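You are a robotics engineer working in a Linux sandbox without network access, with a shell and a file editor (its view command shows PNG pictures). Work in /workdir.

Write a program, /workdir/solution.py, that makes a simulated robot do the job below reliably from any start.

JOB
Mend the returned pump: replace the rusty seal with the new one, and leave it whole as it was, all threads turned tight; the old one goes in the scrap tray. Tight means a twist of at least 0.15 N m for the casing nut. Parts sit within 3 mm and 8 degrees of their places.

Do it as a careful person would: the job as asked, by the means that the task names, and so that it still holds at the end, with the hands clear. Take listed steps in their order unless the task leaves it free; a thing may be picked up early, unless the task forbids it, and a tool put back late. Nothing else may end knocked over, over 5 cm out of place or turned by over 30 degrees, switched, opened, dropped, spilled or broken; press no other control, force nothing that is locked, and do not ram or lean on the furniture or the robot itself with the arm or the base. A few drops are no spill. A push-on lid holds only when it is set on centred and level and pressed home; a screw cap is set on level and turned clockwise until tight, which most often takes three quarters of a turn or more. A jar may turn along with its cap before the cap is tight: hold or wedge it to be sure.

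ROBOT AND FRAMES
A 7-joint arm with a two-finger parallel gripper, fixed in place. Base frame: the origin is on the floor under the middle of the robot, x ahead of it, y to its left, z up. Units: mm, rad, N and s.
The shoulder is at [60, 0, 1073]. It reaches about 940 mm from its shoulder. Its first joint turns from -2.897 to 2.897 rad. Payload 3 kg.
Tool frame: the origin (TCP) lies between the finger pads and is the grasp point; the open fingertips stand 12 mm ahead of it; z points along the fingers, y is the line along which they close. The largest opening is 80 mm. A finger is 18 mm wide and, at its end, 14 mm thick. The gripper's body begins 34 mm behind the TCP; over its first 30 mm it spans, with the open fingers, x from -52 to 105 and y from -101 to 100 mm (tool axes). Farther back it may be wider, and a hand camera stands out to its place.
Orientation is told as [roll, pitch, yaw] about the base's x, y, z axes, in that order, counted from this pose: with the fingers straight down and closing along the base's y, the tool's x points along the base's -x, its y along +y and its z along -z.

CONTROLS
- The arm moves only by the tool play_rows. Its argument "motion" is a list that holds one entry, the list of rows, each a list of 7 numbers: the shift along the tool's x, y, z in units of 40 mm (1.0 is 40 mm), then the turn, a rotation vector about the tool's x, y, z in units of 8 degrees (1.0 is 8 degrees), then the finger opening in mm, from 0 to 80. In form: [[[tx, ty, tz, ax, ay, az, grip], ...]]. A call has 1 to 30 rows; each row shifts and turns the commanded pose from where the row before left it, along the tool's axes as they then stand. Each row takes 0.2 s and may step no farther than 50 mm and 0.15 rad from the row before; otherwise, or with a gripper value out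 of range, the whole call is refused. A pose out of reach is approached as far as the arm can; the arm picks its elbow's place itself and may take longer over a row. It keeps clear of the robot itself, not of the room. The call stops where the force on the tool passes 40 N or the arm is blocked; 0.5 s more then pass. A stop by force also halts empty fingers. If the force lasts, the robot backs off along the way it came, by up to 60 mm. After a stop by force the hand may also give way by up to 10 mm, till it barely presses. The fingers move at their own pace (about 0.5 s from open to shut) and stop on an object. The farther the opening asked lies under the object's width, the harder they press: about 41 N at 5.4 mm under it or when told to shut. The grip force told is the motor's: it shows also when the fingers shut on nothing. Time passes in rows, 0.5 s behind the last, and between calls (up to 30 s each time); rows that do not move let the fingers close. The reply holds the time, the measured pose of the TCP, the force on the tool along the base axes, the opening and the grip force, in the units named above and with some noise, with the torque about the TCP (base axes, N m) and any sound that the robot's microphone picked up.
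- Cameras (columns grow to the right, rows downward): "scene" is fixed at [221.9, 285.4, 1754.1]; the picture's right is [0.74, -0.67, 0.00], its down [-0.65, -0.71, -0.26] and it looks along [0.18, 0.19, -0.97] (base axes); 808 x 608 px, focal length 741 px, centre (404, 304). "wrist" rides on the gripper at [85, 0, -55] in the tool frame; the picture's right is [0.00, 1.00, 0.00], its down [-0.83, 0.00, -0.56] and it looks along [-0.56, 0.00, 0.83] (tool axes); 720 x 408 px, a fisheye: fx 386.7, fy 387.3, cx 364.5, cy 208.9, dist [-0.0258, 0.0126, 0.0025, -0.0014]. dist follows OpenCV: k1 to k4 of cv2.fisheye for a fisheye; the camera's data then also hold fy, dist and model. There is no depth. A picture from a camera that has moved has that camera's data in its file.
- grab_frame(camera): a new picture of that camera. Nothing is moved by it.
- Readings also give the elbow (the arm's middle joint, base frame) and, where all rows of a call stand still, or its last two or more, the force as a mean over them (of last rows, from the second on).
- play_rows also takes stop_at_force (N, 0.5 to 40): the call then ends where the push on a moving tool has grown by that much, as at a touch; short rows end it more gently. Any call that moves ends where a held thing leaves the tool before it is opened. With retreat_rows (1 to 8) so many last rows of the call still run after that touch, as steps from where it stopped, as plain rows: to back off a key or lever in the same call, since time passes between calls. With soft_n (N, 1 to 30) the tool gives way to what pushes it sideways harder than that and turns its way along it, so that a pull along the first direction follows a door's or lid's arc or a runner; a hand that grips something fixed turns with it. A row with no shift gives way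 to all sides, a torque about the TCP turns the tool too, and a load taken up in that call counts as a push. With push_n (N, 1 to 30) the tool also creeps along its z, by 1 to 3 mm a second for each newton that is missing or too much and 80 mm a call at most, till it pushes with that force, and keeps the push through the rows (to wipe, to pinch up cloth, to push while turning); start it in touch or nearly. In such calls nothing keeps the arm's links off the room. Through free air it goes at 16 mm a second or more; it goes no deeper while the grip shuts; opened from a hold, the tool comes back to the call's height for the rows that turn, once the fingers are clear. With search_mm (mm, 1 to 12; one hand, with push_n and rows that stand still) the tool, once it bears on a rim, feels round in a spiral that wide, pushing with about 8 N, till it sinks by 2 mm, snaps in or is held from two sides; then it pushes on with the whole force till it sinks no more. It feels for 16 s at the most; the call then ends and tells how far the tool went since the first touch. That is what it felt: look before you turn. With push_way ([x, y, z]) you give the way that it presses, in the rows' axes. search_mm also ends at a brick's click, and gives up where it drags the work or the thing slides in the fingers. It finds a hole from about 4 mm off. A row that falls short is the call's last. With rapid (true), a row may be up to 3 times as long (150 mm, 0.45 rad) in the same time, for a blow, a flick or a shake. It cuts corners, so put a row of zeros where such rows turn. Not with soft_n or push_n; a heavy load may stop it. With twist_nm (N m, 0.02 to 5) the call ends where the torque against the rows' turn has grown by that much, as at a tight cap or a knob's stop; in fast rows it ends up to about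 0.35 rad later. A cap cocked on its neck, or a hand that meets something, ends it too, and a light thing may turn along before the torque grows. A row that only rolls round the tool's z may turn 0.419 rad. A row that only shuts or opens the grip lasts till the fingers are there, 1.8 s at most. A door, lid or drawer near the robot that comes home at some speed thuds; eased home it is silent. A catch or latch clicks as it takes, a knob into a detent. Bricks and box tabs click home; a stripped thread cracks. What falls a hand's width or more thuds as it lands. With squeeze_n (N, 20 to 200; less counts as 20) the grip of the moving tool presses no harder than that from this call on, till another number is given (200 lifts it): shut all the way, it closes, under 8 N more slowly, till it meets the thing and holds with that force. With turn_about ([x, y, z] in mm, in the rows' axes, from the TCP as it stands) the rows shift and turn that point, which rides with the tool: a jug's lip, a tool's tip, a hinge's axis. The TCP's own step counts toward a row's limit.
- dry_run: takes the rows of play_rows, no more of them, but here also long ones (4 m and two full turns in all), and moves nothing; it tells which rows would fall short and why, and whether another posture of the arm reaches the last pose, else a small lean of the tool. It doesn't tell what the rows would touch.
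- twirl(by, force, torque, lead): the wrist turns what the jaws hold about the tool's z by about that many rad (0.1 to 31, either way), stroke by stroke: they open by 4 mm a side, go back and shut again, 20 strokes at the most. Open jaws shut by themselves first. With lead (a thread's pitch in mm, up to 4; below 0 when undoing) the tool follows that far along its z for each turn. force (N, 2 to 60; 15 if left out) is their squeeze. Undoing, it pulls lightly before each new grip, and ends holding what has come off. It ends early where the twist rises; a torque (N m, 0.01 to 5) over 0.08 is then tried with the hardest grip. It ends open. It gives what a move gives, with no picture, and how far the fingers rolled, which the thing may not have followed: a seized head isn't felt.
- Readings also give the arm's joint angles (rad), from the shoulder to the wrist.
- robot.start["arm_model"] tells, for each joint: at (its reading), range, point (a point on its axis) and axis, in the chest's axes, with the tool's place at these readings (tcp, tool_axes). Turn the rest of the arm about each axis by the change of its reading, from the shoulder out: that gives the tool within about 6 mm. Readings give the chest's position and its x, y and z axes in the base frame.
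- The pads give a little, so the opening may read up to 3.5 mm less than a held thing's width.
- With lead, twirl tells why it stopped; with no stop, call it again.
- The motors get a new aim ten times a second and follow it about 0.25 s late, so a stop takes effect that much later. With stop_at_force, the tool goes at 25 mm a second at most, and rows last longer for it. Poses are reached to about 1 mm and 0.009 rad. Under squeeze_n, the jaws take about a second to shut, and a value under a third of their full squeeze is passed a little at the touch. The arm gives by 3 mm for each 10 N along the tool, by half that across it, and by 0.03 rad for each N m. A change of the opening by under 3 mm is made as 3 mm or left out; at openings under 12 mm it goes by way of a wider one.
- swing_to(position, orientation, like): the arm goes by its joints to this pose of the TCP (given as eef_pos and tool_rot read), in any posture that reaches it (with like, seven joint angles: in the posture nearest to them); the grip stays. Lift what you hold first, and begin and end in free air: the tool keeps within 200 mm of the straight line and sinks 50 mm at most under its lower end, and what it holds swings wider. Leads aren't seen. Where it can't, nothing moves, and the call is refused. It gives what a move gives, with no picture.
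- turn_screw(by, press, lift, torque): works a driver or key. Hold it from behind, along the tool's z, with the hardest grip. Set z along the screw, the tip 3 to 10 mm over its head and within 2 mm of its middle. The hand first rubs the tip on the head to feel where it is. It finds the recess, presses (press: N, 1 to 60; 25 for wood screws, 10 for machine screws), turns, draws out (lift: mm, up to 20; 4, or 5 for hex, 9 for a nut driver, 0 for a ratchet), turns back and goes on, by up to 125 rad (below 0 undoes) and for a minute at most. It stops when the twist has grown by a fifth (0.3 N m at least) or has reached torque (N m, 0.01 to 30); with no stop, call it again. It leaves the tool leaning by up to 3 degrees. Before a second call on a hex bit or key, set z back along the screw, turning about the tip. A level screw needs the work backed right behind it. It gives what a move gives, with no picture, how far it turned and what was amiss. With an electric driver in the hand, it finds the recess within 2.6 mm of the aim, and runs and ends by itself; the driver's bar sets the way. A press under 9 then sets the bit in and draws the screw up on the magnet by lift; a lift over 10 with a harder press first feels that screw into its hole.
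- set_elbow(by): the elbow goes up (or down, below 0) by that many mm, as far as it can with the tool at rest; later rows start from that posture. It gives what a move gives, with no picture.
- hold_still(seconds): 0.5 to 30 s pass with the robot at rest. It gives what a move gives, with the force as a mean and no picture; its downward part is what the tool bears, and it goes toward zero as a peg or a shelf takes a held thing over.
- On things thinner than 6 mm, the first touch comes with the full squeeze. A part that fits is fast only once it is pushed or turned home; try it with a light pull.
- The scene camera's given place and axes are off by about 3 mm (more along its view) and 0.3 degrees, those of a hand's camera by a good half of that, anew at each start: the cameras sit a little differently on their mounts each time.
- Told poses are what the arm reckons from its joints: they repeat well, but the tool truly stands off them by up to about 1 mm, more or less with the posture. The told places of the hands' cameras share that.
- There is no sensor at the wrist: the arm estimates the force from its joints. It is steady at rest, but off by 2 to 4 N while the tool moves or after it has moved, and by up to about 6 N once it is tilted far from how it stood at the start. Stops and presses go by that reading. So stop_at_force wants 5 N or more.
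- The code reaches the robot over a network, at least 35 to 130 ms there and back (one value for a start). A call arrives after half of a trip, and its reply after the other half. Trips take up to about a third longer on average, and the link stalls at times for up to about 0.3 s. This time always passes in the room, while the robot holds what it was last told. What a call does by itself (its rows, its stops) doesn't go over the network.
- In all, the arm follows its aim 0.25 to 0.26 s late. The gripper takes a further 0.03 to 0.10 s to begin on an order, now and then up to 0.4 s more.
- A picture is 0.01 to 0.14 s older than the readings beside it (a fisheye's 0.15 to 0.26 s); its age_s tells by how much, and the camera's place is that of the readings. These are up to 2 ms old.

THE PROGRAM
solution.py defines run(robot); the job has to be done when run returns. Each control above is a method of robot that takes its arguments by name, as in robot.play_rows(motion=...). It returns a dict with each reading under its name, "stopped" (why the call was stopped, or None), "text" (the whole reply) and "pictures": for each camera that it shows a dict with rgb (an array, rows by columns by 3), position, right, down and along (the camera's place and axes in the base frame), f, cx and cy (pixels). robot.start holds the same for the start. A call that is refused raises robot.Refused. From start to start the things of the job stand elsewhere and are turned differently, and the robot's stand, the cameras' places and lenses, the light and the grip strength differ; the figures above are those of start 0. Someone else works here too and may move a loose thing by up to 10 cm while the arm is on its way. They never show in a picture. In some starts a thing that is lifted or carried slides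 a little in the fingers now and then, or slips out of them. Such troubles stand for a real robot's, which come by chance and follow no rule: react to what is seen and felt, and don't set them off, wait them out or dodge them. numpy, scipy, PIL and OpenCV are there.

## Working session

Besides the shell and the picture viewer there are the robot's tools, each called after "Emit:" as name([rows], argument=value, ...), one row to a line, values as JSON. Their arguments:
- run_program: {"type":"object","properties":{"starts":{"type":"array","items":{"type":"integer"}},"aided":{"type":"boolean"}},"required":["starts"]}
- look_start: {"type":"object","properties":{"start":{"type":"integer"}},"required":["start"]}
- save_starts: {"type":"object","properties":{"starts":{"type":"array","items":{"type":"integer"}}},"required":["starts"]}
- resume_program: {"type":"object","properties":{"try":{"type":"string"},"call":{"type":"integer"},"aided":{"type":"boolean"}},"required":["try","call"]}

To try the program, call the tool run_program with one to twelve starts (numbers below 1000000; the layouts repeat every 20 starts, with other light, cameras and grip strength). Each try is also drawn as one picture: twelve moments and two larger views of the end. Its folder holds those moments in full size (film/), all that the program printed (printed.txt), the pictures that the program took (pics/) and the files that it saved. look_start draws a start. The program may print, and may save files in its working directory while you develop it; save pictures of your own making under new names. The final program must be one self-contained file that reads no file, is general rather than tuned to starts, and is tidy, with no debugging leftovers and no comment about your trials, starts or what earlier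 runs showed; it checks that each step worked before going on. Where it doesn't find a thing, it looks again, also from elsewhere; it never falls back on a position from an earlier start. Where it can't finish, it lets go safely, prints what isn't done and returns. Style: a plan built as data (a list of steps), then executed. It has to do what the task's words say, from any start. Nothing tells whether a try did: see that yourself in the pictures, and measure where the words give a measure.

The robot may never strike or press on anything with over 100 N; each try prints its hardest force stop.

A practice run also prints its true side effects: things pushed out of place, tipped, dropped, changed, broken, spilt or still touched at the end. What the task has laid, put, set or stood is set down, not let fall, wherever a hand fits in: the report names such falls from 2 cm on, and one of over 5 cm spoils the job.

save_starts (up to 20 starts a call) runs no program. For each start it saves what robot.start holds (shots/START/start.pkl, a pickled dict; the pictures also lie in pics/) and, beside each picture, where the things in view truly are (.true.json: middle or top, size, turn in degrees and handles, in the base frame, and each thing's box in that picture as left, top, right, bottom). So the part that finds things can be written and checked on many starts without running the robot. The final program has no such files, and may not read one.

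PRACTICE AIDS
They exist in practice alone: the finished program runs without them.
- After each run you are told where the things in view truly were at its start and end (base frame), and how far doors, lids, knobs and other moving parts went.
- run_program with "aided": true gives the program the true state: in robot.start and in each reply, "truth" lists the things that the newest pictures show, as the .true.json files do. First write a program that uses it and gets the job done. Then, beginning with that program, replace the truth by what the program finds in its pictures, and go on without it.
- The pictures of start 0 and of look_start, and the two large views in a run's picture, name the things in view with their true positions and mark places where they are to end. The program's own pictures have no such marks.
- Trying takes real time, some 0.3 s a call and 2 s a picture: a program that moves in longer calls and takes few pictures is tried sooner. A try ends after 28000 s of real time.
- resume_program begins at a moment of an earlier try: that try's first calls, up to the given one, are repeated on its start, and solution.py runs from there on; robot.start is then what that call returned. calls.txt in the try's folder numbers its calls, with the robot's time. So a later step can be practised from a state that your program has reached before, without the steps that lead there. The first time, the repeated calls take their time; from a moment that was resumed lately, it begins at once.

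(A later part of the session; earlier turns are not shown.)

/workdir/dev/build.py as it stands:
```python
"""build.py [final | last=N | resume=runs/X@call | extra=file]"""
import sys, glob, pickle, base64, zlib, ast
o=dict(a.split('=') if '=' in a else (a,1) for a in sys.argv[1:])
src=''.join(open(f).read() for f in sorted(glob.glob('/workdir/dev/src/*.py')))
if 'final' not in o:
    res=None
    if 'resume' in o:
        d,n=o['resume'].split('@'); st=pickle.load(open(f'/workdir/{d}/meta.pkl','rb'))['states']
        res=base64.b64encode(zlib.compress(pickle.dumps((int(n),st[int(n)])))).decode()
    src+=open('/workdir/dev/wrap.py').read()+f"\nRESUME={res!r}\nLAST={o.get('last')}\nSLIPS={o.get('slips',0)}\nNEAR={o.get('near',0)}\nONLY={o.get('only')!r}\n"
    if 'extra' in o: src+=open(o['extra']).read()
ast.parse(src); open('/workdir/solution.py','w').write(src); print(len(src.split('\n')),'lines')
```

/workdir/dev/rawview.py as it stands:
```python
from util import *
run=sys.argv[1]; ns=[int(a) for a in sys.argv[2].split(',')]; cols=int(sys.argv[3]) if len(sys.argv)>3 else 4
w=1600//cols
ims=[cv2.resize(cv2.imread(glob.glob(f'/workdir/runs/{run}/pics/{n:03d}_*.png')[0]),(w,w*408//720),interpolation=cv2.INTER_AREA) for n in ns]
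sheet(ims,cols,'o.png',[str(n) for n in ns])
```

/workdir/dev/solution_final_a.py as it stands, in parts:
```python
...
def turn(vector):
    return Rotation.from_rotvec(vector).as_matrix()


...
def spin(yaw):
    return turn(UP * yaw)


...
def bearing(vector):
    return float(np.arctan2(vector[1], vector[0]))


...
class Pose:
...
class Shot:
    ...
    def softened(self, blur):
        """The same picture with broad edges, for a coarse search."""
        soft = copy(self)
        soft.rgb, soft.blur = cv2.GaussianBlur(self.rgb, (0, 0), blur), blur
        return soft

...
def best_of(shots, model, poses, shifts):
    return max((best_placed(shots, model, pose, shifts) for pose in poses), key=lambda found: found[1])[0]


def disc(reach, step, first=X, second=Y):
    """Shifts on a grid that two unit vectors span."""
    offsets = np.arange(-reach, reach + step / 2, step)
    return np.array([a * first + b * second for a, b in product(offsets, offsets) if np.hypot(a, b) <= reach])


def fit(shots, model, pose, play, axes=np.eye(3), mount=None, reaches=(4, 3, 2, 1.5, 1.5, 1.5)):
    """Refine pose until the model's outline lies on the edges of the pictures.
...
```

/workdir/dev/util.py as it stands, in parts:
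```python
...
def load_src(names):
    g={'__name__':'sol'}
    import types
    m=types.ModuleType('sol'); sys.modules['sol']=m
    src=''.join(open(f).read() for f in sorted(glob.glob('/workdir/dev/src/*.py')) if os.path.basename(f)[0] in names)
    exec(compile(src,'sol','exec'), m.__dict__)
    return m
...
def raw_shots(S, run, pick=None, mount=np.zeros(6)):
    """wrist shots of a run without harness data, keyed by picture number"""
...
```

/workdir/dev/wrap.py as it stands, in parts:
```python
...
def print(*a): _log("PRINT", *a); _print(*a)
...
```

View /workdir/dev/o.png

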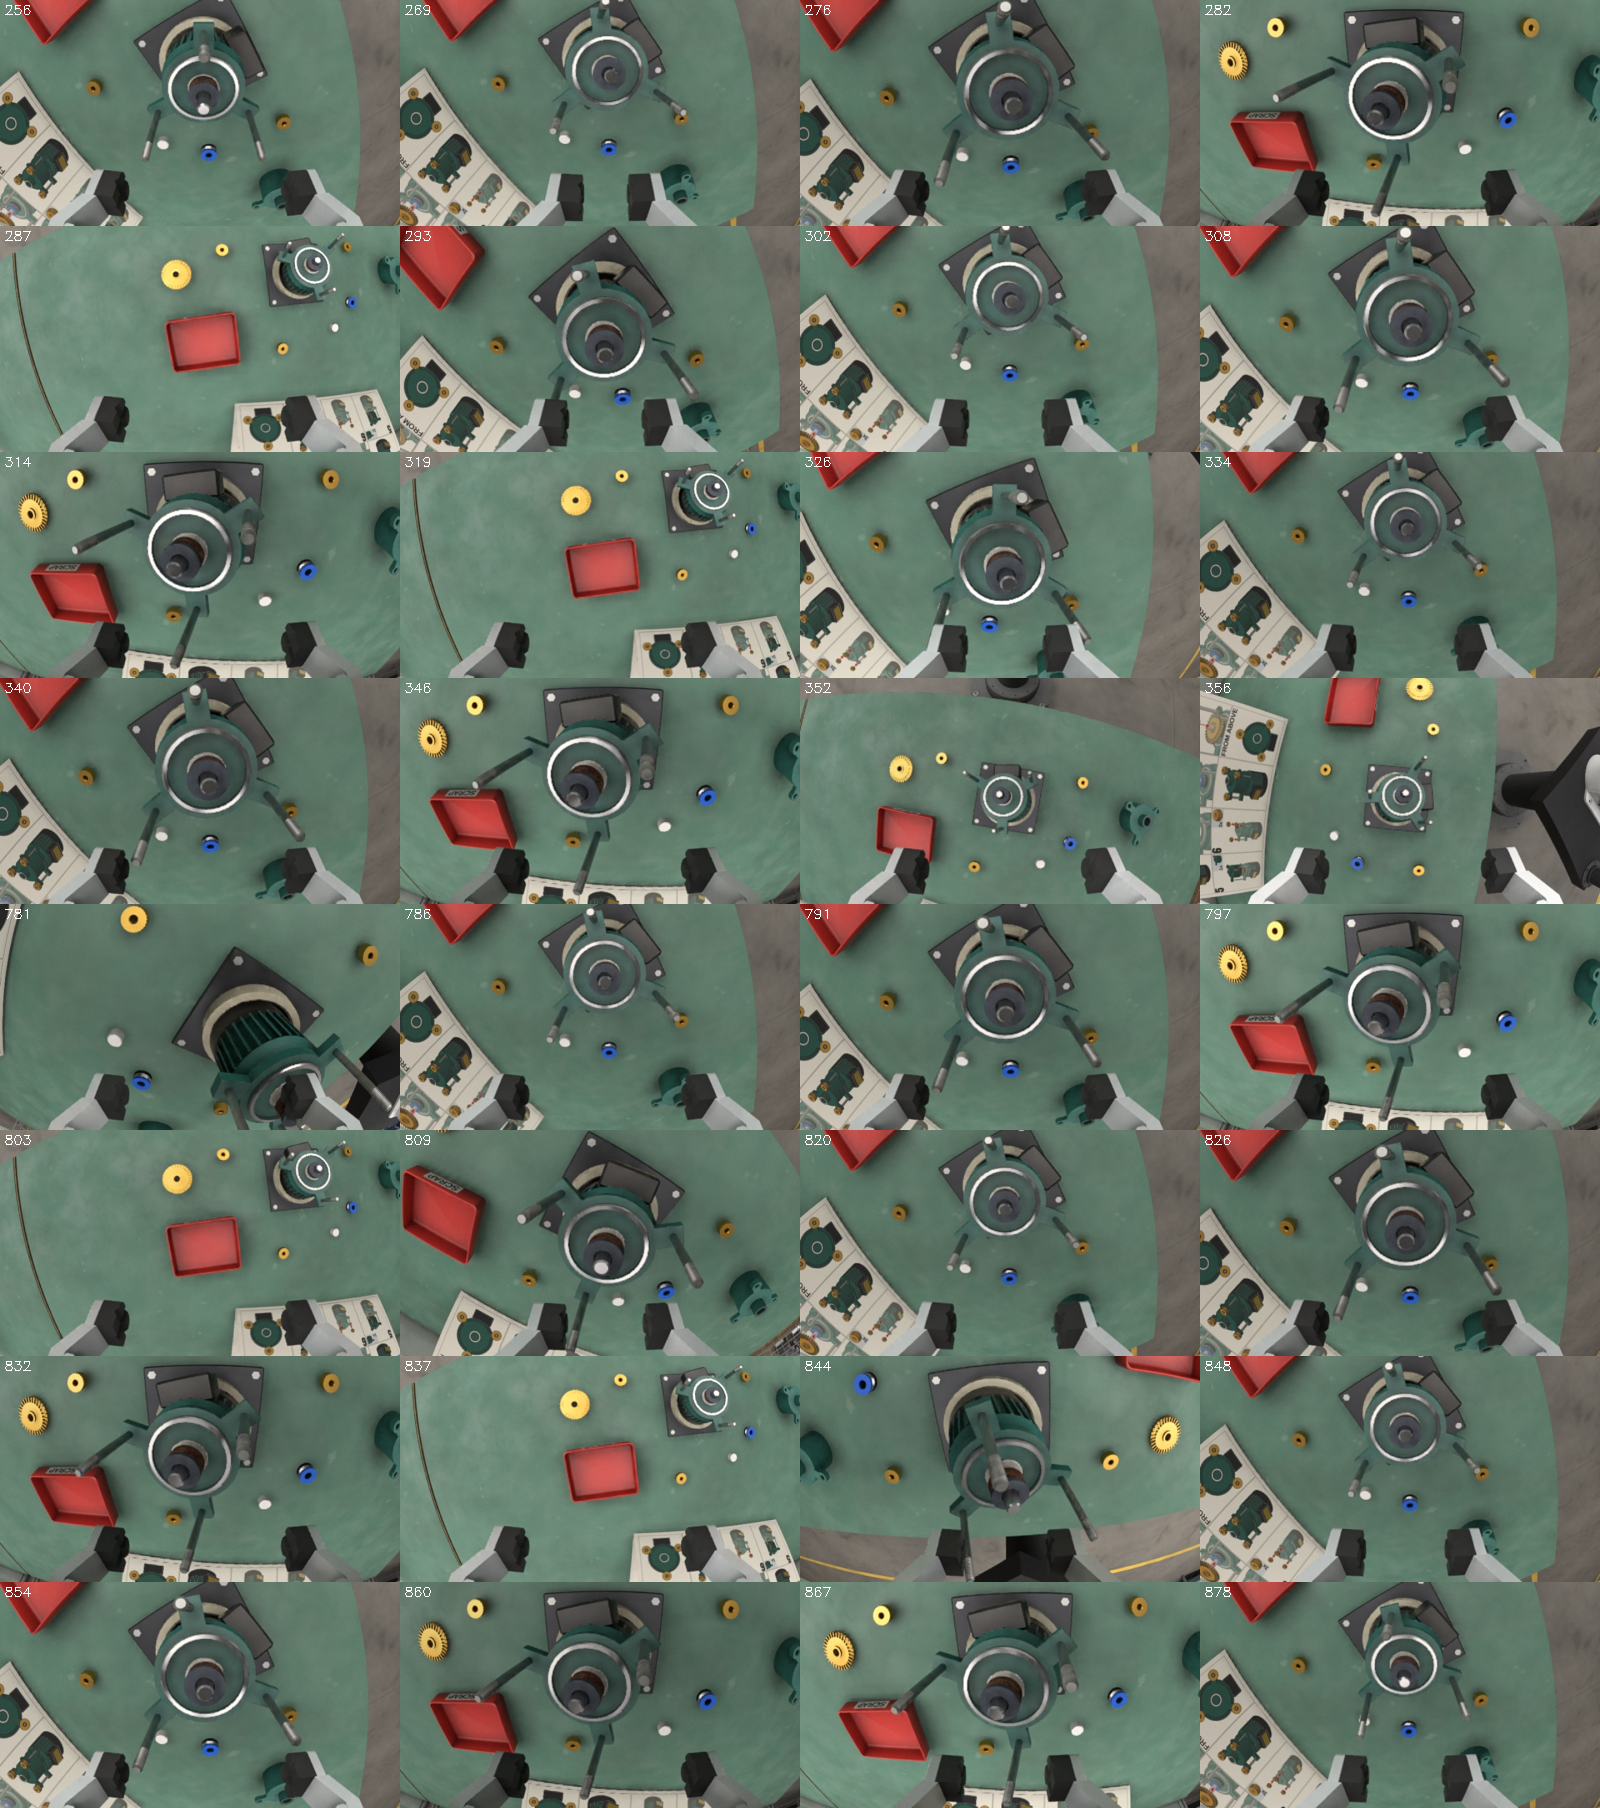

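```bash
cd /workdir/dev && cat > t31.py <<'EOF'
from util import *
S=load_src('abcdefg')
run='039_start504'
P,R,mount=pickle.load(open('m504.pkl','rb')); p=S.Pose(P,R)
groups=[(216,),(234,241,247),(256,),(269,276,282),(293,),(302,308,314),(326,),(334,340,346),(786,791,797),(809,),(820,826,832),(844,),(848,854,860),(867,),(878,),(886,)]
sh=raw_shots(S,run,{n for g in groups for n in g},mount)
for g in groups:
    s=[sh[n] for n in g]
    turned=[S.Pose(p.p,S.spin(y)@p.R) for y in np.linspace(-0.4,0.4,21)]
    q=S.best_of(s,S.BODY,turned,S.disc(24,1.5))
    q,met=S.fit(s,S.BODY,q,(2,2,2,0.05,0.05,0.05),reaches=(6,4,3,2,1.5,1.5))
    print(g,np.round(q.p-p.p,1),'yaw %.1f tilt %.1f met %.2f'%(np.degrees(q.yaw-p.yaw),np.degrees(q.tilt),met))
EOF
python3 t31.py; cd ..; awk '{ if ($4!="dry_run") k++; if (k>=250 && k<=272) print k, $0}' runs/039_start504/calls.txt;  awk '{ if ($4!="dry_run") k++; if (k>=864 && k<=890) print k, $0}' runs/039_start504/calls.txt; python3 dev/build.py last=8
```

```text
(216,) [-0.3  0.7 -0.4] yaw 0.1 tilt 0.3 met 0.46
(234, 241, 247) [-1.1  1.1 -0.4] yaw 0.0 tilt 0.6 met 0.71
(256,) [-0.4  1.  -0.8] yaw 0.2 tilt 0.4 met 0.68
(269, 276, 282) [ -3.3 -10.8   4.3] yaw 7.5 tilt 3.5 met 0.26
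(293,) [ 0.2 -3.8  2.4] yaw 11.3 tilt 1.4 met 0.26
(302, 308, 314) [ -2.  -10.6   4. ] yaw 7.1 tilt 3.0 met 0.26
(326,) [-3.2 -2.1  3.3] yaw 19.7 tilt 3.9 met 0.26
(334, 340, 346) [ -3.6 -10.9   3.6] yaw 8.3 tilt 4.1 met 0.26
(786, 791, 797) [  2.8 -10.6   3.2] yaw 18.7 tilt 1.3 met 0.21
(809,) [  5.8 -13.2  -0.8] yaw 13.4 tilt 1.6 met 0.27
(820, 826, 832) [ 1.8 -9.6  2.9] yaw 18.8 tilt 1.8 met 0.22
(844,) [ -3.  -12.5  -0.2] yaw 15.4 tilt 1.0 met 0.18
(848, 854, 860) [  0.1 -11.6   2.6] yaw 17.9 tilt 1.8 met 0.23
(867,) [  4.2 -10.3   0.9] yaw 19.0 tilt 1.0 met 0.20
(878,) [-0.5  1.7 -1. ] yaw 13.8 tilt 0.4 met 0.70
(886,) [-0.4  1.8 -0.5] yaw 13.8 tilt 0.4 met 0.66
250 273 506.1 s grab_frame
250 274 508.6 s dry_run
251 275 509.9 s play_rows
252 276 511.6 s play_rows
253 277 512.7 s hold_still
254 278 512.8 s grab_frame
254 279 513.8 s dry_run
255 280 515.4 s play_rows
256 281 518.2 s play_rows
257 282 519.0 s play_rows
258 283 520.1 s hold_still
259 284 520.2 s grab_frame
259 285 521.3 s dry_run
260 286 522.1 s play_rows
261 287 523.8 s play_rows
262 288 524.8 s play_rows
263 289 525.8 s play_rows
264 290 526.8 s play_rows
265 291 527.9 s hold_still
266 292 528.0 s grab_frame
266 293 528.3 s dry_run
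267 294 529.1 s play_rows
268 295 530.1 s play_rows
269 296 532.4 s play_rows
270 297 533.5 s hold_still
271 298 533.6 s grab_frame
271 299 533.7 s dry_run
272 300 534.5 s play_rows
864 986 1624.5 s play_rows
865 987 1625.3 s play_rows
866 988 1626.1 s play_rows
867 989 1627.0 s play_rows
868 990 1629.0 s play_rows
869 991 1629.9 s play_rows
870 992 1631.1 s play_rows
871 993 1632.1 s play_rows
872 994 1633.1 s play_rows
873 995 1634.1 s play_rows
874 996 1635.1 s play_rows
875 997 1636.1 s play_rows
876 998 1637.5 s play_rows
877 999 1638.5 s play_rows
878 1000 1639.3 s play_rows
879 1001 1640.3 s play_rows
880 1002 1641.1 s play_rows
881 1003 1643.3 s play_rows
882 1004 1644.3 s play_rows
883 1005 1645.3 s play_rows
884 1006 1646.3 s play_rows
885 1007 1647.3 s play_rows
886 1008 1648.1 s play_rows
887 1009 1649.5 s play_rows
888 1010 1650.5 s play_rows
889 1011 1651.6 s hold_still
890 1012 1651.7 s grab_frame
1880 lines
```

```bash
cd /workdir/dev && python3 rawview.py 039_start504 256,269,848,878,844,781 2
```

```text
(no output)
```

View /workdir/dev/o.png

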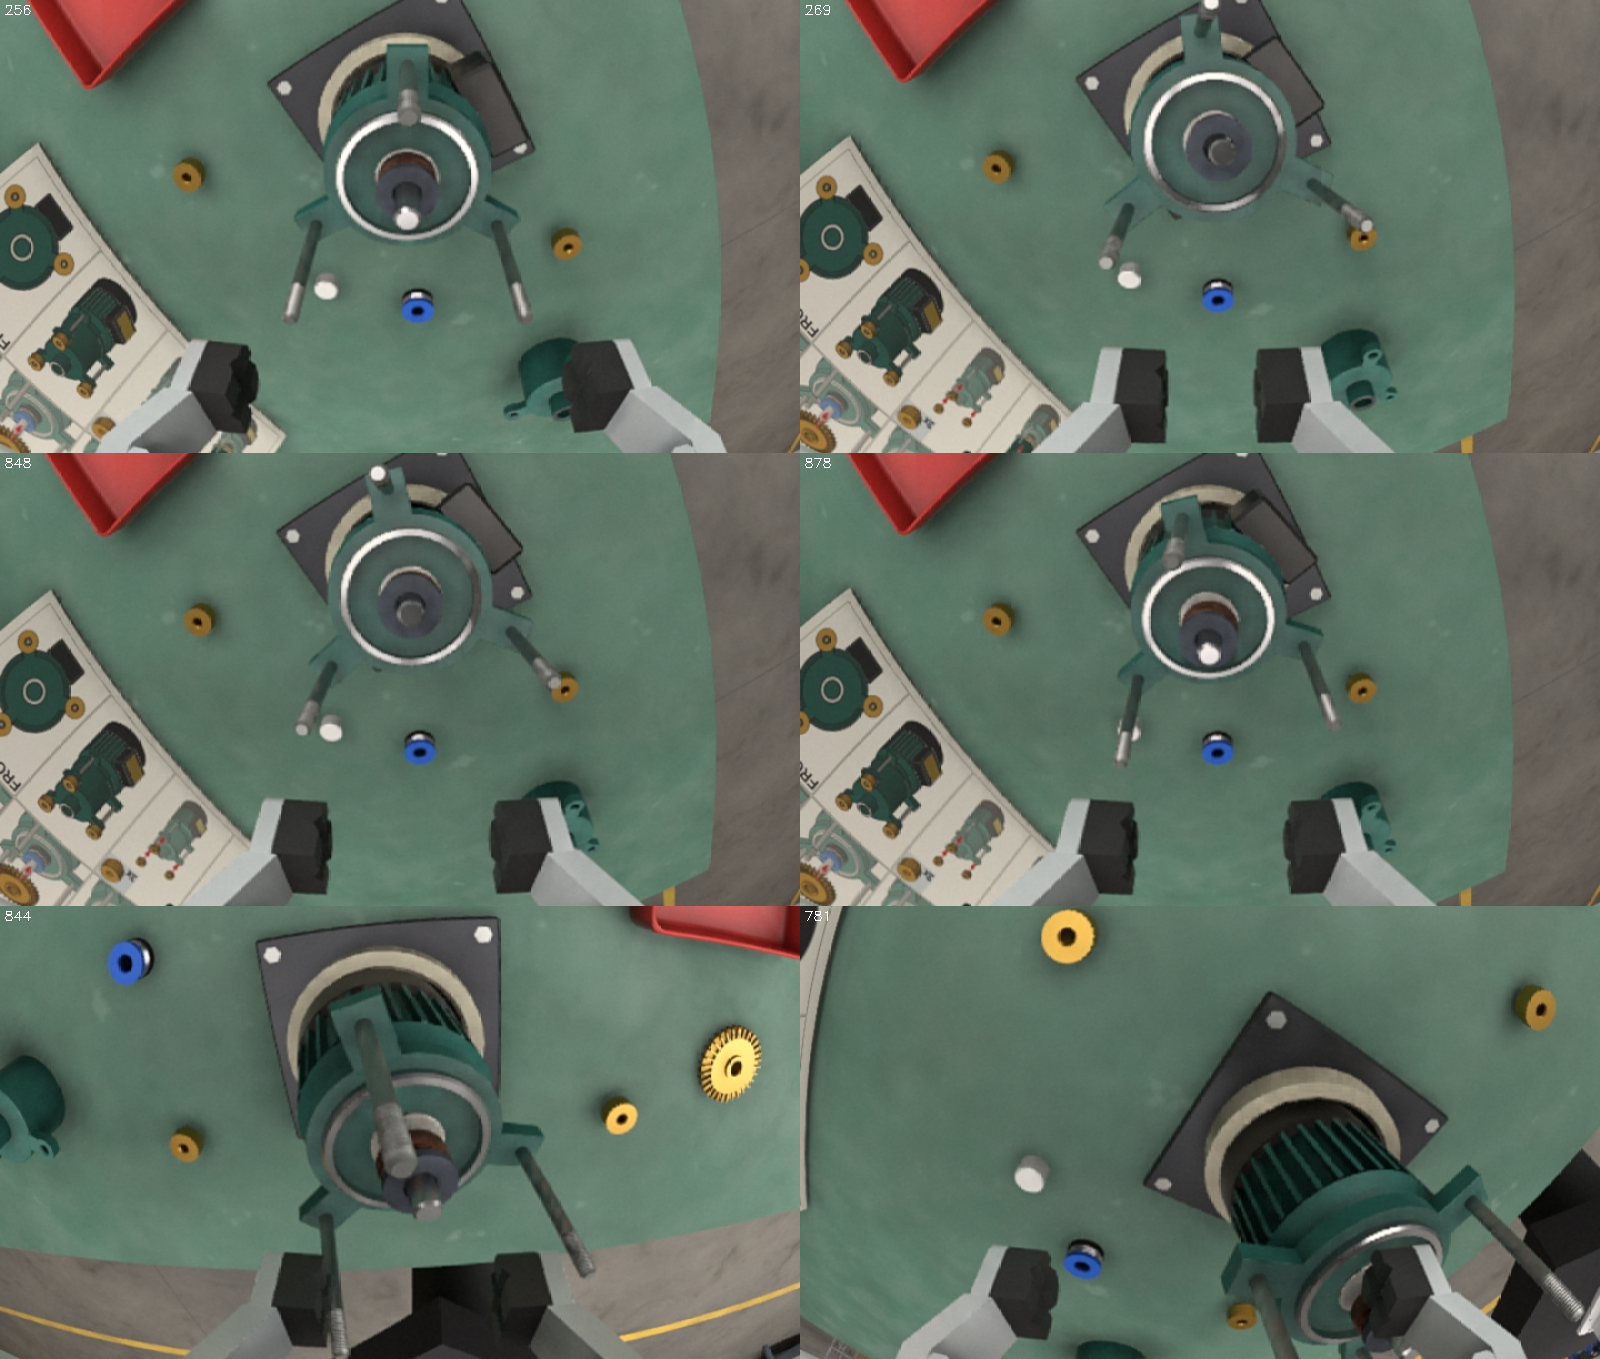

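```bash
cd /workdir && for d in runs/035_* runs/036_*; do echo -n "$d: "; grep -A2 "<take rusty" $d/log.txt | sed -n 2,3p | sed -E 's/ a\[[^]]*\] r\[[^]]*\]//; s/ q\[.*//' | tr '\n' ' '; echo; done
```

```text
runs/035_start80:   #210 rows8  t413.0 p[381.5,465.0,863.6] F[-0.6,-1.3,-12.5] m0.07 w23.8/28.6   #211 rows8  t415.1 p[381.3,465.5,939.3] F[-1.1,-0.2,0.4] m0.25 w23.8/28.7 
runs/035_start82:   #211 rows8  t415.2 p[523.3,395.1,860.0] F[-0.9,-1.6,-7.0] m-0.21 w23.6/40.0   #212 rows8  t417.3 p[523.0,395.4,939.4] F[0.6,-1.0,-0.2] m0.02 w23.6/39.9 
runs/035_start84:   #210 rows8  t432.0 p[382.1,466.0,861.5] F[0.0,1.2,-6.6] m-0.03 w23.7/32.8   #211 rows8  t434.2 p[381.6,466.4,939.7] F[0.0,-0.8,-1.1] m-0.08 w23.7/32.7 
runs/035_start85:   #210 rows8  t419.7 p[522.5,396.3,859.1] F[0.8,-0.9,-11.6] m-0.23 w23.8/37.1   #211 rows8  t421.9 p[523.0,396.7,940.0] F[0.6,0.0,0.1] m-0.09 w23.8/37.5 
runs/035_start86:   #231 rows8  t438.1 p[550.3,-40.1,864.2] F[0.7,0.1,-6.5] m-0.04 w24.0/24.9   #232 rows8  t440.4 p[549.8,-40.2,940.2] F[0.5,0.2,-1.1] m0.01 w24.0/25.4 
runs/035_start87:   #222 rows8  t449.4 p[380.8,466.6,860.9] F[1.8,1.3,-11.8] m-0.03 w23.7/38.0   #223 rows8  t451.7 p[381.0,466.6,939.0] F[1.1,0.0,-1.1] m0.05 w23.7/38.2 
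runs/035_start88:   #213 rows8  t434.0 p[487.5,360.0,861.9] F[1.0,-0.8,-11.4] m-0.09 w23.8/37.8   #214 rows8  t436.2 p[487.7,360.4,940.0] F[-1.5,-0.5,-2.5] m-0.03 w23.8/37.7 
runs/035_start89:   #210 rows8  t429.9 p[382.2,394.5,859.9] F[1.1,-0.8,-12.2] m-0.02 w23.5/35.2   #211 rows8  t432.1 p[382.6,394.3,939.3] F[0.5,-1.1,0.0] m0.0 w23.5/34.5 
runs/035_start92:   #214 rows8  t420.2 p[346.2,431.2,864.0] F[1.8,1.0,-9.5] m-0.02 w23.7/29.8   #215 rows8  t422.3 p[345.9,431.0,940.4] F[1.8,0.3,-0.6] m-0.15 w23.7/30.2 
runs/035_start93:   #227 rows8  t470.2 p[417.1,360.5,861.6] F[1.5,-2.6,-5.4] m-0.05 w23.8/30.8   #228 rows8  t472.4 p[416.8,360.7,939.6] F[0.6,-0.2,0.7] m-0.01 w23.8/30.9 
runs/036_start81:   #210 rows8  t419.8 p[381.3,395.1,861.0] F[1.7,1.0,-11.7] m-0.14 w23.9/22.8   #211 rows8  t422.0 p[380.7,395.3,940.1] F[2.0,0.0,-1.1] m-0.3 w23.9/23.4 
runs/036_start83:   #210 rows8  t430.6 p[452.7,396.2,864.9] F[1.6,1.5,-14.7] m-0.13 w23.9/28.0   #211 rows8  t432.8 p[452.5,395.6,939.5] F[0.9,-0.3,-1.6] m-0.36 w23.9/27.7 
runs/036_start90:   #209 rows8  t428.4 p[558.2,431.5,863.8] F[-2.0,-0.2,-13.7] m-0.09 w23.7/42.1   #210 rows8  t430.6 p[558.6,431.5,939.6] F[-0.7,0.2,-2.4] m-0.14 w23.7/42.0 
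runs/036_start91:   #208 rows8  t429.7 p[346.0,360.7,860.7] F[2.0,2.1,-15.0] m-0.17 w23.5/30.1   #209 rows8  t431.9 p[345.9,360.9,939.8] F[0.0,1.4,-2.0] m-0.06 w23.5/30.1 
runs/036_start94:   #234 rows8  t438.5 p[416.6,500.4,858.1] F[0.6,1.9,-11.4] m-0.14 w23.9/24.2   #235 rows8  t440.6 p[416.7,500.5,939.9] F[-2.0,0.4,-0.9] m-0.1 w23.9/24.2 
runs/036_start95:   #211 rows8  t433.3 p[522.4,395.5,858.8] F[-0.6,1.4,-14.6] m0.15 w23.8/43.8   #212 rows8  t435.5 p[522.6,395.2,940.0] F[0.1,-0.5,-2.1] m-0.1 w23.8/44.1 
runs/036_start96:   #224 rows8  t425.3 p[452.7,396.6,860.4] F[0.1,0.9,-10.5] m-0.14 w23.7/40.6   #225 rows8  t427.4 p[452.5,396.5,940.2] F[0.1,1.1,-1.1] m-0.15 w23.4/41.3 
runs/036_start97:   #209 rows8  t411.9 p[452.3,395.9,860.6] F[0.2,0.9,-7.3] m-0.16 w23.7/43.1   #210 rows8  t414.1 p[452.2,396.0,939.9] F[0.8,-0.3,-1.6] m-0.02 w23.7/43.2 
runs/036_start98:   #210 rows8  t416.4 p[416.6,501.5,860.2] F[1.3,-0.9,-11.6] m0.05 w23.8/40.8   #211 rows8  t418.5 p[416.2,500.8,940.0] F[1.1,1.0,-2.3] m0.03 w23.8/40.6 
runs/036_start99:   #210 rows8  t425.3 p[417.0,430.5,861.0] F[0.4,-0.2,-10.0] m0.01 w23.7/34.0   #211 rows8  t427.5 p[417.4,430.8,939.7] F[-0.8,0.1,-1.0] m-0.01 w23.7/34.0 
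```

Emit:
run_program(starts=[504], aided=true)

```text
start 504: the program ran to its end; ended at 462 s after 234 calls; force stops 0; side effects: none; picture: runs/040_start504/film.png
truly, at the start (base frame, mm): new seal middle [332.0, 614.0, 747.0], turned -94.0 degrees; casing cover middle [390.0, 475.0, 862.0], turned -45.0 degrees; casing nut middle [416.0, 501.0, 883.0], turned -45.0 degrees; casing nut middle [335.0, 479.0, 883.0], turned -45.0 degrees; casing nut middle [394.0, 420.0, 883.0], turned -45.0 degrees; scrap top [601.0, 403.0, 744.0], turned -45.0 degrees; returned pump middle [382.0, 467.0, 818.0], turned -45.0 degrees
truly, at the end (base frame, mm): new seal middle [332.0, 614.0, 747.0], turned -94.0 degrees; vaned impeller middle [529.0, 302.0, 745.0], turned -75.0 degrees; casing cover middle [188.0, 672.0, 772.0], turned -45.0 degrees; impeller clip middle [404.0, 615.0, 746.0], turned -104.0 degrees; casing nut middle [517.0, 539.0, 747.0], turned 143.0 degrees; casing nut middle [242.0, 526.0, 747.0], turned -86.0 degrees; casing nut middle [442.0, 327.0, 747.0], turned 87.0 degrees; rusty seal middle [602.0, 403.0, 751.0], turned -90.0 degrees; scrap top [601.0, 403.0, 744.0], turned -45.0 degrees; scrap tray middle [601.0, 403.0, 754.0], turned -45.0 degrees; returned pump middle [381.0, 467.0, 818.0], turned -45.0 degrees; seal change leaflet middle [624.0, 769.0, 873.0], turned -53.0 degrees
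The pump has its new seal and is closed tight.
```

```bash
cd /workdir && sed -n '/STEP (.scrap/,$p' runs/040_start504/log.txt | cut -c1-230 | head -32; grep -A14 "<take rusty" runs/036_start91/log.txt | cut -c1-230 | head -8;  grep -B3 "<take rusty" runs/036_start91/log.txt | cut -c1-230 | head -8; ls dev/x*.py dev/e1*.py; grep -l "rusty" dev/e*.py dev/x*.py dev/p*.py; cat dev/x2.py | head -40
```

```text
STEP ('scrap', 'rusty seal') call 194 real 492
  #196 rows7  t406.5 p[529.8,301.2,1070.3] a[0.6,-1.2,0.3] r[0.002,0.002,1.318] F[-0.6,0.8,-1.1] m-0.06 w67.3/0.0 q[-0.1,0.68,-0.73] e1386  
  #197 rows7  t408.6 p[569.2,377.8,1070.3] a[-0.3,-1.1,0.3] r[0.001,0.349,0.637] F[-0.5,-0.1,0.2] m0.02 w67.3/0.0 q[0.23,0.58,0.16] e1297  
  #200 rows10  t412.5 p[381.4,467.0,940.4] a[-0.0,0.4,0.4] r[-0.006,-0.002,1.84] F[0.7,0.5,1.1] m-0.04 w67.3/0.0 q[0.09,0.91,-0.61] e1352  
  FIT fitted_pump pics[202] p[381.52,466.45,741.08] d[0.09,-0.19,0.0] yaw45.54 tilt0.0 met0.65 
  FIT height_on_pump pics[202] p[381.5,466.49,831.79] d[-0.03,0.03,0.1] yaw45.54 tilt0.0 met0.51 
 <height_on_pump=-0.30 rusty seal pump  | rusty seal:[381,467,838]/y-45/t0 returned pump:[381,467,818]/y-45/t0
  #203 rows1  t414.7 p[381.3,467.0,940.5] a[-0.1,0.2,0.4] r[-0.003,-0.002,1.847] F[0.5,0.6,1.5] m-0.04 w37.2/0.0 q[0.09,0.91,-0.61] e1352  
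  #204 rows1  t415.6 p[381.7,466.8,914.3] a[0.2,0.3,0.2] r[-0.002,-0.002,1.845] F[0.4,0.6,0.8] m-0.02 w37.2/0.0 q[0.13,0.86,-0.57] e1342  
  #205 rows4 {'stop_at_force': 10} t418.0 p[381.3,466.9,868.7] a[-0.2,0.4,0.1] r[0.0,0.0,1.845] F[0.0,0.3,1.3] m-0.03 w37.2/0.1 q[0.2,0.77,-0.51] e1322  
  #206 rows2 {'stop_at_force': 10} t419.1 p[381.6,466.7,856.8] a[0.1,0.2,0.2] r[0.0,-0.002,1.845] F[-0.7,1.6,1.4] m-0.01 w37.2/0.0 q[0.22,0.75,-0.49] e1316  
  #207 rows3 {'stop_at_force': 10} t420.3 p[381.5,466.8,850.3] a[-0.0,0.3,-0.3] r[0.0,0.0,1.845] F[0.4,0.8,0.4] m0.04 w37.2/0.1 q[0.22,0.74,-0.48] e1313  
  #208 rows1  t421.3 p[381.5,466.8,850.4] a[-0.0,0.2,-0.1] r[0.0,-0.002,1.845] F[0.6,0.7,0.5] m0.08 w23.6/44.2 q[0.22,0.74,-0.49] e1313  
 <take rusty seal hand [0.38,0.07,18.31] tilt0.1 | rusty seal:[381,467,838]/y-45/t0 returned pump:[381,467,818]/y-45/t0
  #209 rows8  t423.5 p[381.3,466.2,862.2] a[-0.2,-0.4,-2.3] r[0.0,0.0,1.845] F[-0.5,2.4,-7.7] m0.01 w23.6/45.0 q[0.21,0.76,-0.5] e1319  
  #210 rows8  t425.7 p[381.4,465.8,940.3] a[-0.1,-0.7,0.3] r[0.0,0.0,1.845] F[-0.9,1.7,-0.2] m-0.03 w23.6/45.3 q[0.08,0.92,-0.61] e1351  
  #212 rows7  t428.0 p[601.3,403.5,939.8] a[-0.6,-0.7,-0.2] r[0.003,0.002,1.056] F[-0.7,0.6,0.0] m0.0 w23.6/44.7 q[0.14,0.59,-0.19] e1294  
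  #213 rows4  t429.4 p[602.3,404.2,803.7] a[0.4,-0.0,0.3] r[0.002,0.0,1.058] F[-0.9,1.8,0.3] m-0.03 w23.6/44.9 q[0.21,0.5,-0.12] e1232  
  #214 rows3 {'stop_at_force': 10} t431.1 p[601.7,403.7,777.4] a[-0.2,-0.5,-0.0] r[0.003,0.002,1.058] F[-0.1,0.7,0.5] m-0.04 w23.6/45.0 q[0.22,0.47,-0.11] e1217  
  #215 rows14 {'stop_at_force': 6} t434.4 p[602.1,403.5,763.6] a[0.2,-0.7,4.2] r[0.003,0.002,1.058] F[-1.0,0.8,1.5] m-0.03 w23.6/45.0 q[0.23,0.46,-0.1] e1209 STOP stopped in row 13: the force on the tool changed by as much as was 
  #216 rows1  t435.4 p[602.1,403.5,763.6] a[0.0,0.0,0.0] r[0.003,0.002,1.058] F[-0.8,0.9,1.0] m-0.02 w36.7/0.1 q[0.23,0.46,-0.1] e1209  
 <release rusty seal loose [601.79,403.2,745.29] tilt0.3 | rusty seal:[602,403,751]/y-90/t0 returned pump:[381,467,818]/y-45/t0
  #217 rows1  t436.2 p[601.6,403.2,802.4] a[-0.5,-0.3,-0.2] r[0.004,0.0,1.056] F[-0.9,1.0,-1.0] m-0.11 w36.7/0.1 q[0.21,0.49,-0.12] e1232  
  #219 rows6  t438.1 p[601.3,403.0,1069.7] a[-0.7,-0.4,-0.3] r[0.003,0.002,1.057] F[0.8,0.5,-0.4] m-0.07 w36.7/0.1 q[0.13,0.63,-0.26] e1325  
  #220 rows5  t439.7 p[567.5,379.7,1070.5] a[-1.2,0.3,0.5] r[-0.002,0.349,0.634] F[-1.2,1.7,1.5] m0.1 w36.7/0.1 q[0.26,0.54,0.15] e1298  
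  #224 rows7  t443.3 p[601.7,403.3,955.1] a[-0.1,0.1,0.4] r[0.002,-0.003,1.307] F[-0.1,1.3,0.2] m-0.04 w36.7/0.1 q[0.09,0.65,-0.43] e1297  
  #225 rows1  t444.5 p[601.6,403.3,955.0] a[-0.2,0.1,0.1] r[0.002,-0.004,1.305] F[-0.1,1.5,0.4] m-0.04 w79.6/0.1 q[0.09,0.65,-0.42] e1297  
  #226 rows3 {'stop_at_force': 10} t450.4 p[602.0,403.2,823.6] a[0.2,-0.0,-0.5] r[0.002,-0.004,1.305] F[-0.8,1.0,0.9] m0.03 w79.6/0.0 q[0.17,0.54,-0.36] e1242  
  #230 rows3  t453.0 p[601.5,403.6,955.0] a[-0.4,0.4,0.2] r[-0.005,-0.002,1.306] F[-1.0,2.2,0.5] m-0.03 w79.6/0.0 q[0.09,0.66,-0.42] e1297  
  #231 rows9  t455.4 p[601.7,403.6,954.6] a[-0.1,0.4,-0.1] r[-0.002,0.005,2.356] F[-0.7,0.4,0.8] m-0.07 w79.6/0.0 q[-0.02,0.81,-1.4] e1286  
  #232 rows3 {'stop_at_force': 10} t461.3 p[602.0,403.0,824.2] a[0.2,-0.2,0.1] r[-0.002,0.004,2.356] F[-0.7,1.2,0.5] m0.01 w79.6/0.1 q[0.05,0.69,-1.32] e1229  
  FIT lying_pose pics[228, 234] p[602.11,403.6,744.98] d[0.7,-0.79,-0.1] yaw-0.03 tilt0.8 met0.74 
 <take rusty seal hand [0.48,-0.1,19.1] tilt0.2 | rusty seal:[346,361,838]/y-44/t0 returned pump:[346,361,818]/y-44/t0
  #208 rows8  t429.7 p[346.0,360.7,860.7] a[-0.3,-0.0,-4.1] r[0.004,-0.002,1.845] F[2.0,2.1,-15.0] m-0.17 w23.5/30.1 q[0.08,0.78,-0.73] e1370  
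  #209 rows8  t431.9 p[345.9,360.9,939.8] a[-0.5,0.3,-0.2] r[0.004,0.0,1.845] F[0.0,1.4,-2.0] m-0.06 w23.5/30.1 q[0.04,0.87,-1.02] e1392  
  #211 rows7  t434.5 p[565.9,297.2,938.7] a[0.2,-0.4,-1.3] r[0.005,0.003,1.059] F[-1.3,1.1,-1.7] m-0.12 w23.5/30.2 q[-0.08,0.64,-0.34] e1348  
  #212 rows4  t435.9 p[565.5,297.5,803.4] a[-0.2,-0.1,-0.8] r[0.004,0.002,1.061] F[1.5,0.4,-0.8] m-0.17 w23.5/29.6 q[0.05,0.47,-0.21] e1289  
  #213 rows3 {'stop_at_force': 10} t437.6 p[566.4,297.7,778.2] a[0.7,0.1,-0.0] r[-0.005,0.004,1.061] F[-0.7,-0.2,-1.7] m0.01 w23.5/29.5 q[0.08,0.43,-0.18] e1275  
  #214 rows14 {'stop_at_force': 6} t440.7 p[566.0,297.5,764.4] a[0.3,-0.1,4.2] r[-0.003,0.004,1.061] F[-0.1,2.2,0.2] m-0.04 w23.5/30.3 q[0.07,0.43,-0.15] e1265 STOP stopped in row 12: the force on the tool changed by as much as wa
  #215 rows1  t441.7 p[566.0,297.5,764.3] a[0.0,0.0,-0.1] r[-0.003,0.004,1.061] F[-0.5,3.3,0.1] m-0.12 w36.5/0.0 q[0.07,0.43,-0.15] e1265  
  #205 rows1 {'stop_at_force': 10} t425.1 p[346.0,360.5,856.9] a[-0.4,-0.1,0.3] r[-0.004,-0.002,1.843] F[-0.4,0.5,-1.2] m0.05 w37.4/0.1 q[0.1,0.76,-0.71] e1369  
  #206 rows3 {'stop_at_force': 10} t426.4 p[346.1,361.0,851.2] a[-0.3,0.4,0.6] r[0.004,0.0,1.845] F[-0.3,1.1,0.9] m-0.2 w37.4/0.1 q[0.11,0.74,-0.69] e1366  
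  #207 rows1  t427.4 p[346.2,361.1,851.2] a[-0.1,0.4,0.4] r[0.004,0.0,1.845] F[0.0,1.2,0.8] m-0.16 w23.5/29.9 q[0.11,0.74,-0.7] e1366  
 <take rusty seal hand [0.48,-0.1,19.1] tilt0.2 | rusty seal:[346,361,838]/y-44/t0 returned pump:[346,361,818]/y-44/t0
dev/e1.py
dev/e10.py
dev/e11.py
dev/e12.py
dev/e13.py
dev/e14.py
dev/e15.py
dev/e16.py
dev/e17.py
dev/x1.py
dev/x2.py
dev/e7.py
dev/e8.py
def experiment(job):
    _S['n']=959; p=job.parts['nut 3']; p.place='lost'; p.pose=Pose(np.array([569.,363,746])); job.arm.opening=float(job.arm.width)
    for step in PLAN[-2:]: print(step, carry_out(job, step))
```

```bash
cd /workdir/dev && cat > t31.py <<'EOF'
from util import *
import time
S=load_src('abcdefg')
run='039_start504'
P,R,mount=pickle.load(open('m504.pkl','rb')); p=S.Pose(P,R)
groups=[(256,),(269,),(269,276,282),(293,),(302,308,314),(326,),(334,340,346),(786,791,797),(809,),(820,826,832),(844,),(848,),(848,854,860),(867,),(878,)]
sh=raw_shots(S,run,{n for g in groups for n in g},mount)
for g in groups:
    s=[sh[n] for n in g]; t=time.time()
    soft=[x.softened(2.5) for x in s]
    poses=[S.Pose(p.p+39*np.linalg.norm(l)*S.UP,S.turn(l)@S.spin(y)@p.R) for y in np.linspace(-0.4,0.4,11) for l in S.disc(0.3,0.05)]
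    q=S.best_of(soft,S.BODY,poses,S.disc(6,2))
    q,met=S.fit(s,S.BODY,q,(3,3,3,0.05,0.05,0.05),reaches=(9,7,6,4,3,2,1.5,1.5))
    print(g,np.round(q.p-p.p,1),'yaw %.1f tilt %.1f toward %.0f met %.2f'%(np.degrees(q.yaw-p.yaw),np.degrees(q.tilt),np.degrees(S.bearing(q.axis)),met),'%.1fs'%(time.time()-t))
EOF
python3 t31.py; cd ..; awk '$4=="grab_frame"{k++; print k, $0}' runs/039_start504/calls.txt | sed -n 20,26p; sed -n 296,322p runs/039_start504/calls.txt
```

```text
(256,) [-0.4  1.1 -0.9] yaw 0.2 tilt 0.4 toward -65 met 0.68 5.3s
(269,) [-0.7 10.5  9.4] yaw 6.2 tilt 15.6 toward -86 met 0.71 5.4s
(269, 276, 282) [-0.3 10.2 10.1] yaw 6.1 tilt 15.6 toward -87 met 0.65 16.1s
(293,) [-0.3 10.4  9.8] yaw 6.1 tilt 15.6 toward -87 met 0.69 5.0s
(302, 308, 314) [-0.1 10.2 10. ] yaw 6.0 tilt 15.6 toward -87 met 0.66 16.1s
(326,) [-0.1  9.8 10. ] yaw 6.1 tilt 15.4 toward -87 met 0.60 5.1s
(334, 340, 346) [-1.3  7.2  8.8] yaw 7.4 tilt 13.5 toward -80 met 0.67 16.2s
(786, 791, 797) [-1.8  6.1  7.9] yaw 10.2 tilt 12.1 toward -76 met 0.67 16.4s
(809,) [-1.7  6.4  7.7] yaw 10.1 tilt 12.3 toward -76 met 0.70 5.3s
(820, 826, 832) [-1.7  6.   7.5] yaw 11.0 tilt 11.9 toward -75 met 0.65 16.2s
(844,) [-2.6  5.   7.6] yaw 11.1 tilt 11.5 toward -72 met 0.50 5.2s
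(848,) [-2.2  6.6  7. ] yaw 11.0 tilt 12.1 toward -74 met 0.73 5.4s
(848, 854, 860) [-1.9  5.9  7.6] yaw 11.0 tilt 11.9 toward -74 met 0.66 16.5s
(867,) [-1.5  6.2  7.5] yaw 11.0 tilt 12.1 toward -75 met 0.60 5.3s
(878,) [-0.5  1.8 -1.1] yaw 13.8 tilt 0.4 toward -66 met 0.70 5.4s
20 209 429.5 s grab_frame
21 214 440.8 s grab_frame
22 217 444.6 s grab_frame
23 230 460.4 s grab_frame
24 236 466.1 s grab_frame
25 242 473.2 s grab_frame
26 247 479.6 s grab_frame
296 532.4 s play_rows
297 533.5 s hold_still
298 533.6 s grab_frame
299 533.7 s dry_run
300 534.5 s play_rows
301 537.0 s play_rows
302 539.2 s play_rows
303 540.3 s hold_still
304 540.4 s grab_frame
305 542.8 s dry_run
306 544.2 s play_rows
307 546.1 s play_rows
308 547.2 s hold_still
309 547.2 s grab_frame
310 547.6 s dry_run
311 550.8 s play_rows
312 551.8 s hold_still
313 551.9 s grab_frame
314 552.5 s dry_run
315 554.7 s play_rows
316 556.9 s play_rows
317 558.0 s hold_still
318 558.1 s grab_frame
319 558.2 s dry_run
320 559.0 s play_rows
321 561.6 s play_rows
322 563.9 s play_rows
```

```bash
cd /workdir && sed -n 215,231p runs/039_start504/calls.txt; cat > solution.py <<'EOF'
import numpy as np
def show(r, tag):
    print(tag, r.get('t'), r.get('eef_pos'), r.get('force'), r.get('grip_width'), r.get('stopped'),
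          [(t['name'], t['centre'], t.get('tilt')) for t in r.get('truth') or [] if t['name'] in ('returned pump', 'rusty seal')])
def run(robot):
    show(robot.start, 'start')
    show(robot.grab_frame(camera='wrist'), ' pic')
    for k in range(12):
        show(robot.play_rows(motion=[[[0, 0, -2 / 40, 0, 0, 0, 0]] * 2]), k)
        show(robot.grab_frame(camera='wrist'), ' pic')
EOF
```

```text
215 443.4 s play_rows
216 444.5 s hold_still
217 444.6 s grab_frame
218 445.6 s play_rows
219 446.5 s play_rows
220 448.9 s play_rows
221 450.0 s play_rows
222 451.2 s play_rows
223 452.4 s play_rows
224 454.6 s play_rows
225 456.8 s play_rows
226 457.6 s play_rows
227 458.4 s play_rows
228 459.2 s play_rows
229 460.3 s hold_still
230 460.4 s grab_frame
231 460.7 s dry_run
```

Emit:
resume_program(try="039_start504", call=223, aided=true)

```text
start 504: the program ran to its end; ended at 466 s after 25 calls; force stops 0; side effects: rp pump was pushed out of place; rp pump is still touched; rp worn is still touched; picture: runs/041_start504/film.png
truly, at the start (base frame, mm): new seal middle [332.0, 614.0, 747.0], turned -94.0 degrees; casing cover middle [390.0, 475.0, 862.0], turned -45.0 degrees; casing nut middle [416.0, 501.0, 883.0], turned -45.0 degrees; casing nut middle [335.0, 479.0, 883.0], turned -45.0 degrees; casing nut middle [394.0, 420.0, 883.0], turned -45.0 degrees; scrap top [601.0, 403.0, 744.0], turned -45.0 degrees; returned pump middle [382.0, 467.0, 818.0], turned -45.0 degrees
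truly, at the end (base frame, mm): new seal middle [332.0, 614.0, 747.0], turned -94.0 degrees; vaned impeller middle [529.0, 286.0, 745.0], turned -57.0 degrees; casing cover middle [188.0, 672.0, 772.0], turned -45.0 degrees; casing nut middle [517.0, 540.0, 747.0], turned 145.0 degrees; casing nut middle [243.0, 526.0, 747.0], turned -82.0 degrees; casing nut middle [442.0, 327.0, 747.0], turned 61.0 degrees; rusty seal middle [382.0, 466.0, 879.0], turned -44.0 degrees; scrap top [601.0, 403.0, 744.0], turned -45.0 degrees; returned pump middle [382.0, 466.0, 853.0], turned -44.0 degrees; scrap tray middle [601.0, 403.0, 754.0], turned -45.0 degrees; seal change leaflet middle [624.0, 769.0, 873.0], turned -53.0 degrees
0], 0)]
 pic None None None None None [('rusty seal', [381.0, 467.0, 845.0], 3), ('returned pump', [381.0, 467.0, 818.0], 0)]
3 456.8 [381.2, 467.1, 863.7] [0.2, 5.7, -7.6] 9.3 None [('rusty seal', [381.0, 466.0, 844.0], 0), ('returned pump', [381.0, 466.0, 819.0], 0)]
 pic None None None None None [('rusty seal', [381.0, 466.0, 844.0], 0), ('returned pump', [381.0, 466.0, 819.0], 0)]
4 457.9 [381.5, 466.1, 864.2] [-1.1, 2.6, -17.2] 9.3 None [('rusty seal', [381.0, 465.0, 844.0], 1), ('returned pump', [382.0, 466.0, 819.0], 1)]
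 pic None None None None None [('rusty seal', [381.0, 465.0, 844.0], 1), ('returned pump', [382.0, 466.0, 819.0], 1)]
5 459.0 [382.2, 466.5, 868.3] [-0.1, 1.1, -20.6] 9.3 None [('rusty seal', [382.0, 466.0, 849.0], 1), ('returned pump', [382.0, 466.0, 823.0], 1)]
 pic None None None None None [('rusty seal', [382.0, 466.0, 849.0], 1), ('returned pump', [382.0, 466.0, 823.0], 1)]
6 460.1 [381.8, 466.8, 878.4] [-0.4, 1.5, -20.9] 9.3 None [('rusty seal', [382.0, 466.0, 859.0], 1), ('returned pump', [382.0, 466.0, 833.0], 1)]
 pic None None None None None [('rusty seal', [382.0, 466.0, 858.0], 1), ('returned pump', [382.0, 466.0, 833.0], 1)]
7 461.3 [382.1, 466.8, 883.3] [-0.4, 0.8, -21.2] 9.3 None [('rusty seal', [382.0, 466.0, 864.0], 1), ('returned pump', [382.0, 466.0, 838.0], 1)]
 pic None None None None None [('rusty seal', [382.0, 466.0, 864.0], 1), ('returned pump', [382.0, 466.0, 838.0], 1)]
8 462.4 [381.9, 466.6, 886.2] [-0.2, 2.0, -21.2] 9.3 None [('rusty seal', [382.0, 466.0, 867.0], 1), ('returned pump', [382.0, 466.0, 841.0], 0)]
 pic None None None None None [('rusty seal', [382.0, 466.0, 867.0], 0), ('returned pump', [382.0, 466.0, 841.0], 0)]
9 463.5 [381.9, 466.7, 890.5] [0.3, 1.2, -20.5] 9.3 None [('rusty seal', [382.0, 466.0, 871.0], 1), ('returned pump', [382.0, 466.0, 845.0], 0)]
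 pic None None None None None [('rusty seal', [382.0, 466.0, 871.0], 1), ('returned pump', [382.0, 466.0, 845.0], 0)]
10 464.6 [381.9, 466.7, 894.8] [0.4, 1.9, -20.5] 9.3 None [('rusty seal', [382.0, 466.0, 875.0], 1), ('returned pump', [382.0, 466.0, 850.0], 0)]
 pic None None None None None [('rusty seal', [382.0, 466.0, 875.0], 1), ('returned pump', [382.0, 466.0, 849.0], 0)]
11 465.7 [381.6, 466.8, 898.6] [-0.4, 1.0, -21.5] 9.3 None [('rusty seal', [382.0, 466.0, 879.0], 1), ('returned pump', [382.0, 466.0, 853.0], 0)]
 pic None None None None None [('rusty seal', [382.0, 466.0, 879.0], 1), ('returned pump', [382.0, 466.0, 853.0], 0)]
```

```bash
cd /workdir && grep -v " pic" runs/041_start504/printed.txt | head -8; ls runs/041_start504/pics | grep png | tr '\n' ' '
```

```text
start 452.4 [381.6, 466.7, 850.7] [-0.1, 1.2, 0.5] 23.6 None [('returned pump', [382.0, 467.0, 818.0], 0)]
0 453.5 [381.4, 466.4, 851.9] [0.1, 1.2, -8.1] 23.6 None [('rusty seal', [381.0, 466.0, 839.0], 0), ('returned pump', [382.0, 467.0, 818.0], 0)]
1 454.6 [381.5, 466.4, 856.2] [-0.8, 1.0, -8.2] 23.6 None [('rusty seal', [381.0, 467.0, 843.0], 0), ('returned pump', [382.0, 467.0, 818.0], 0)]
2 455.7 [384.3, 467.6, 864.4] [5.9, 6.0, -0.9] 15.6 None [('rusty seal', [381.0, 466.0, 845.0], 3), ('returned pump', [381.0, 466.0, 819.0], 0)]
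3 456.8 [381.2, 467.1, 863.7] [0.2, 5.7, -7.6] 9.3 None [('rusty seal', [381.0, 466.0, 844.0], 0), ('returned pump', [381.0, 466.0, 819.0], 0)]
4 457.9 [381.5, 466.1, 864.2] [-1.1, 2.6, -17.2] 9.3 None [('rusty seal', [381.0, 465.0, 844.0], 1), ('returned pump', [382.0, 466.0, 819.0], 1)]
5 459.0 [382.2, 466.5, 868.3] [-0.1, 1.1, -20.6] 9.3 None [('rusty seal', [382.0, 466.0, 849.0], 1), ('returned pump', [382.0, 466.0, 823.0], 1)]
6 460.1 [381.8, 466.8, 878.4] [-0.4, 1.5, -20.9] 9.3 None [('rusty seal', [382.0, 466.0, 859.0], 1), ('returned pump', [382.0, 466.0, 833.0], 1)]
264_wrist.png 266_wrist.png 268_wrist.png 270_wrist.png 272_wrist.png 274_wrist.png 276_wrist.png 278_wrist.png 280_wrist.png 282_wrist.png 285_wrist.png 287_wrist.png 289_wrist.png 
```

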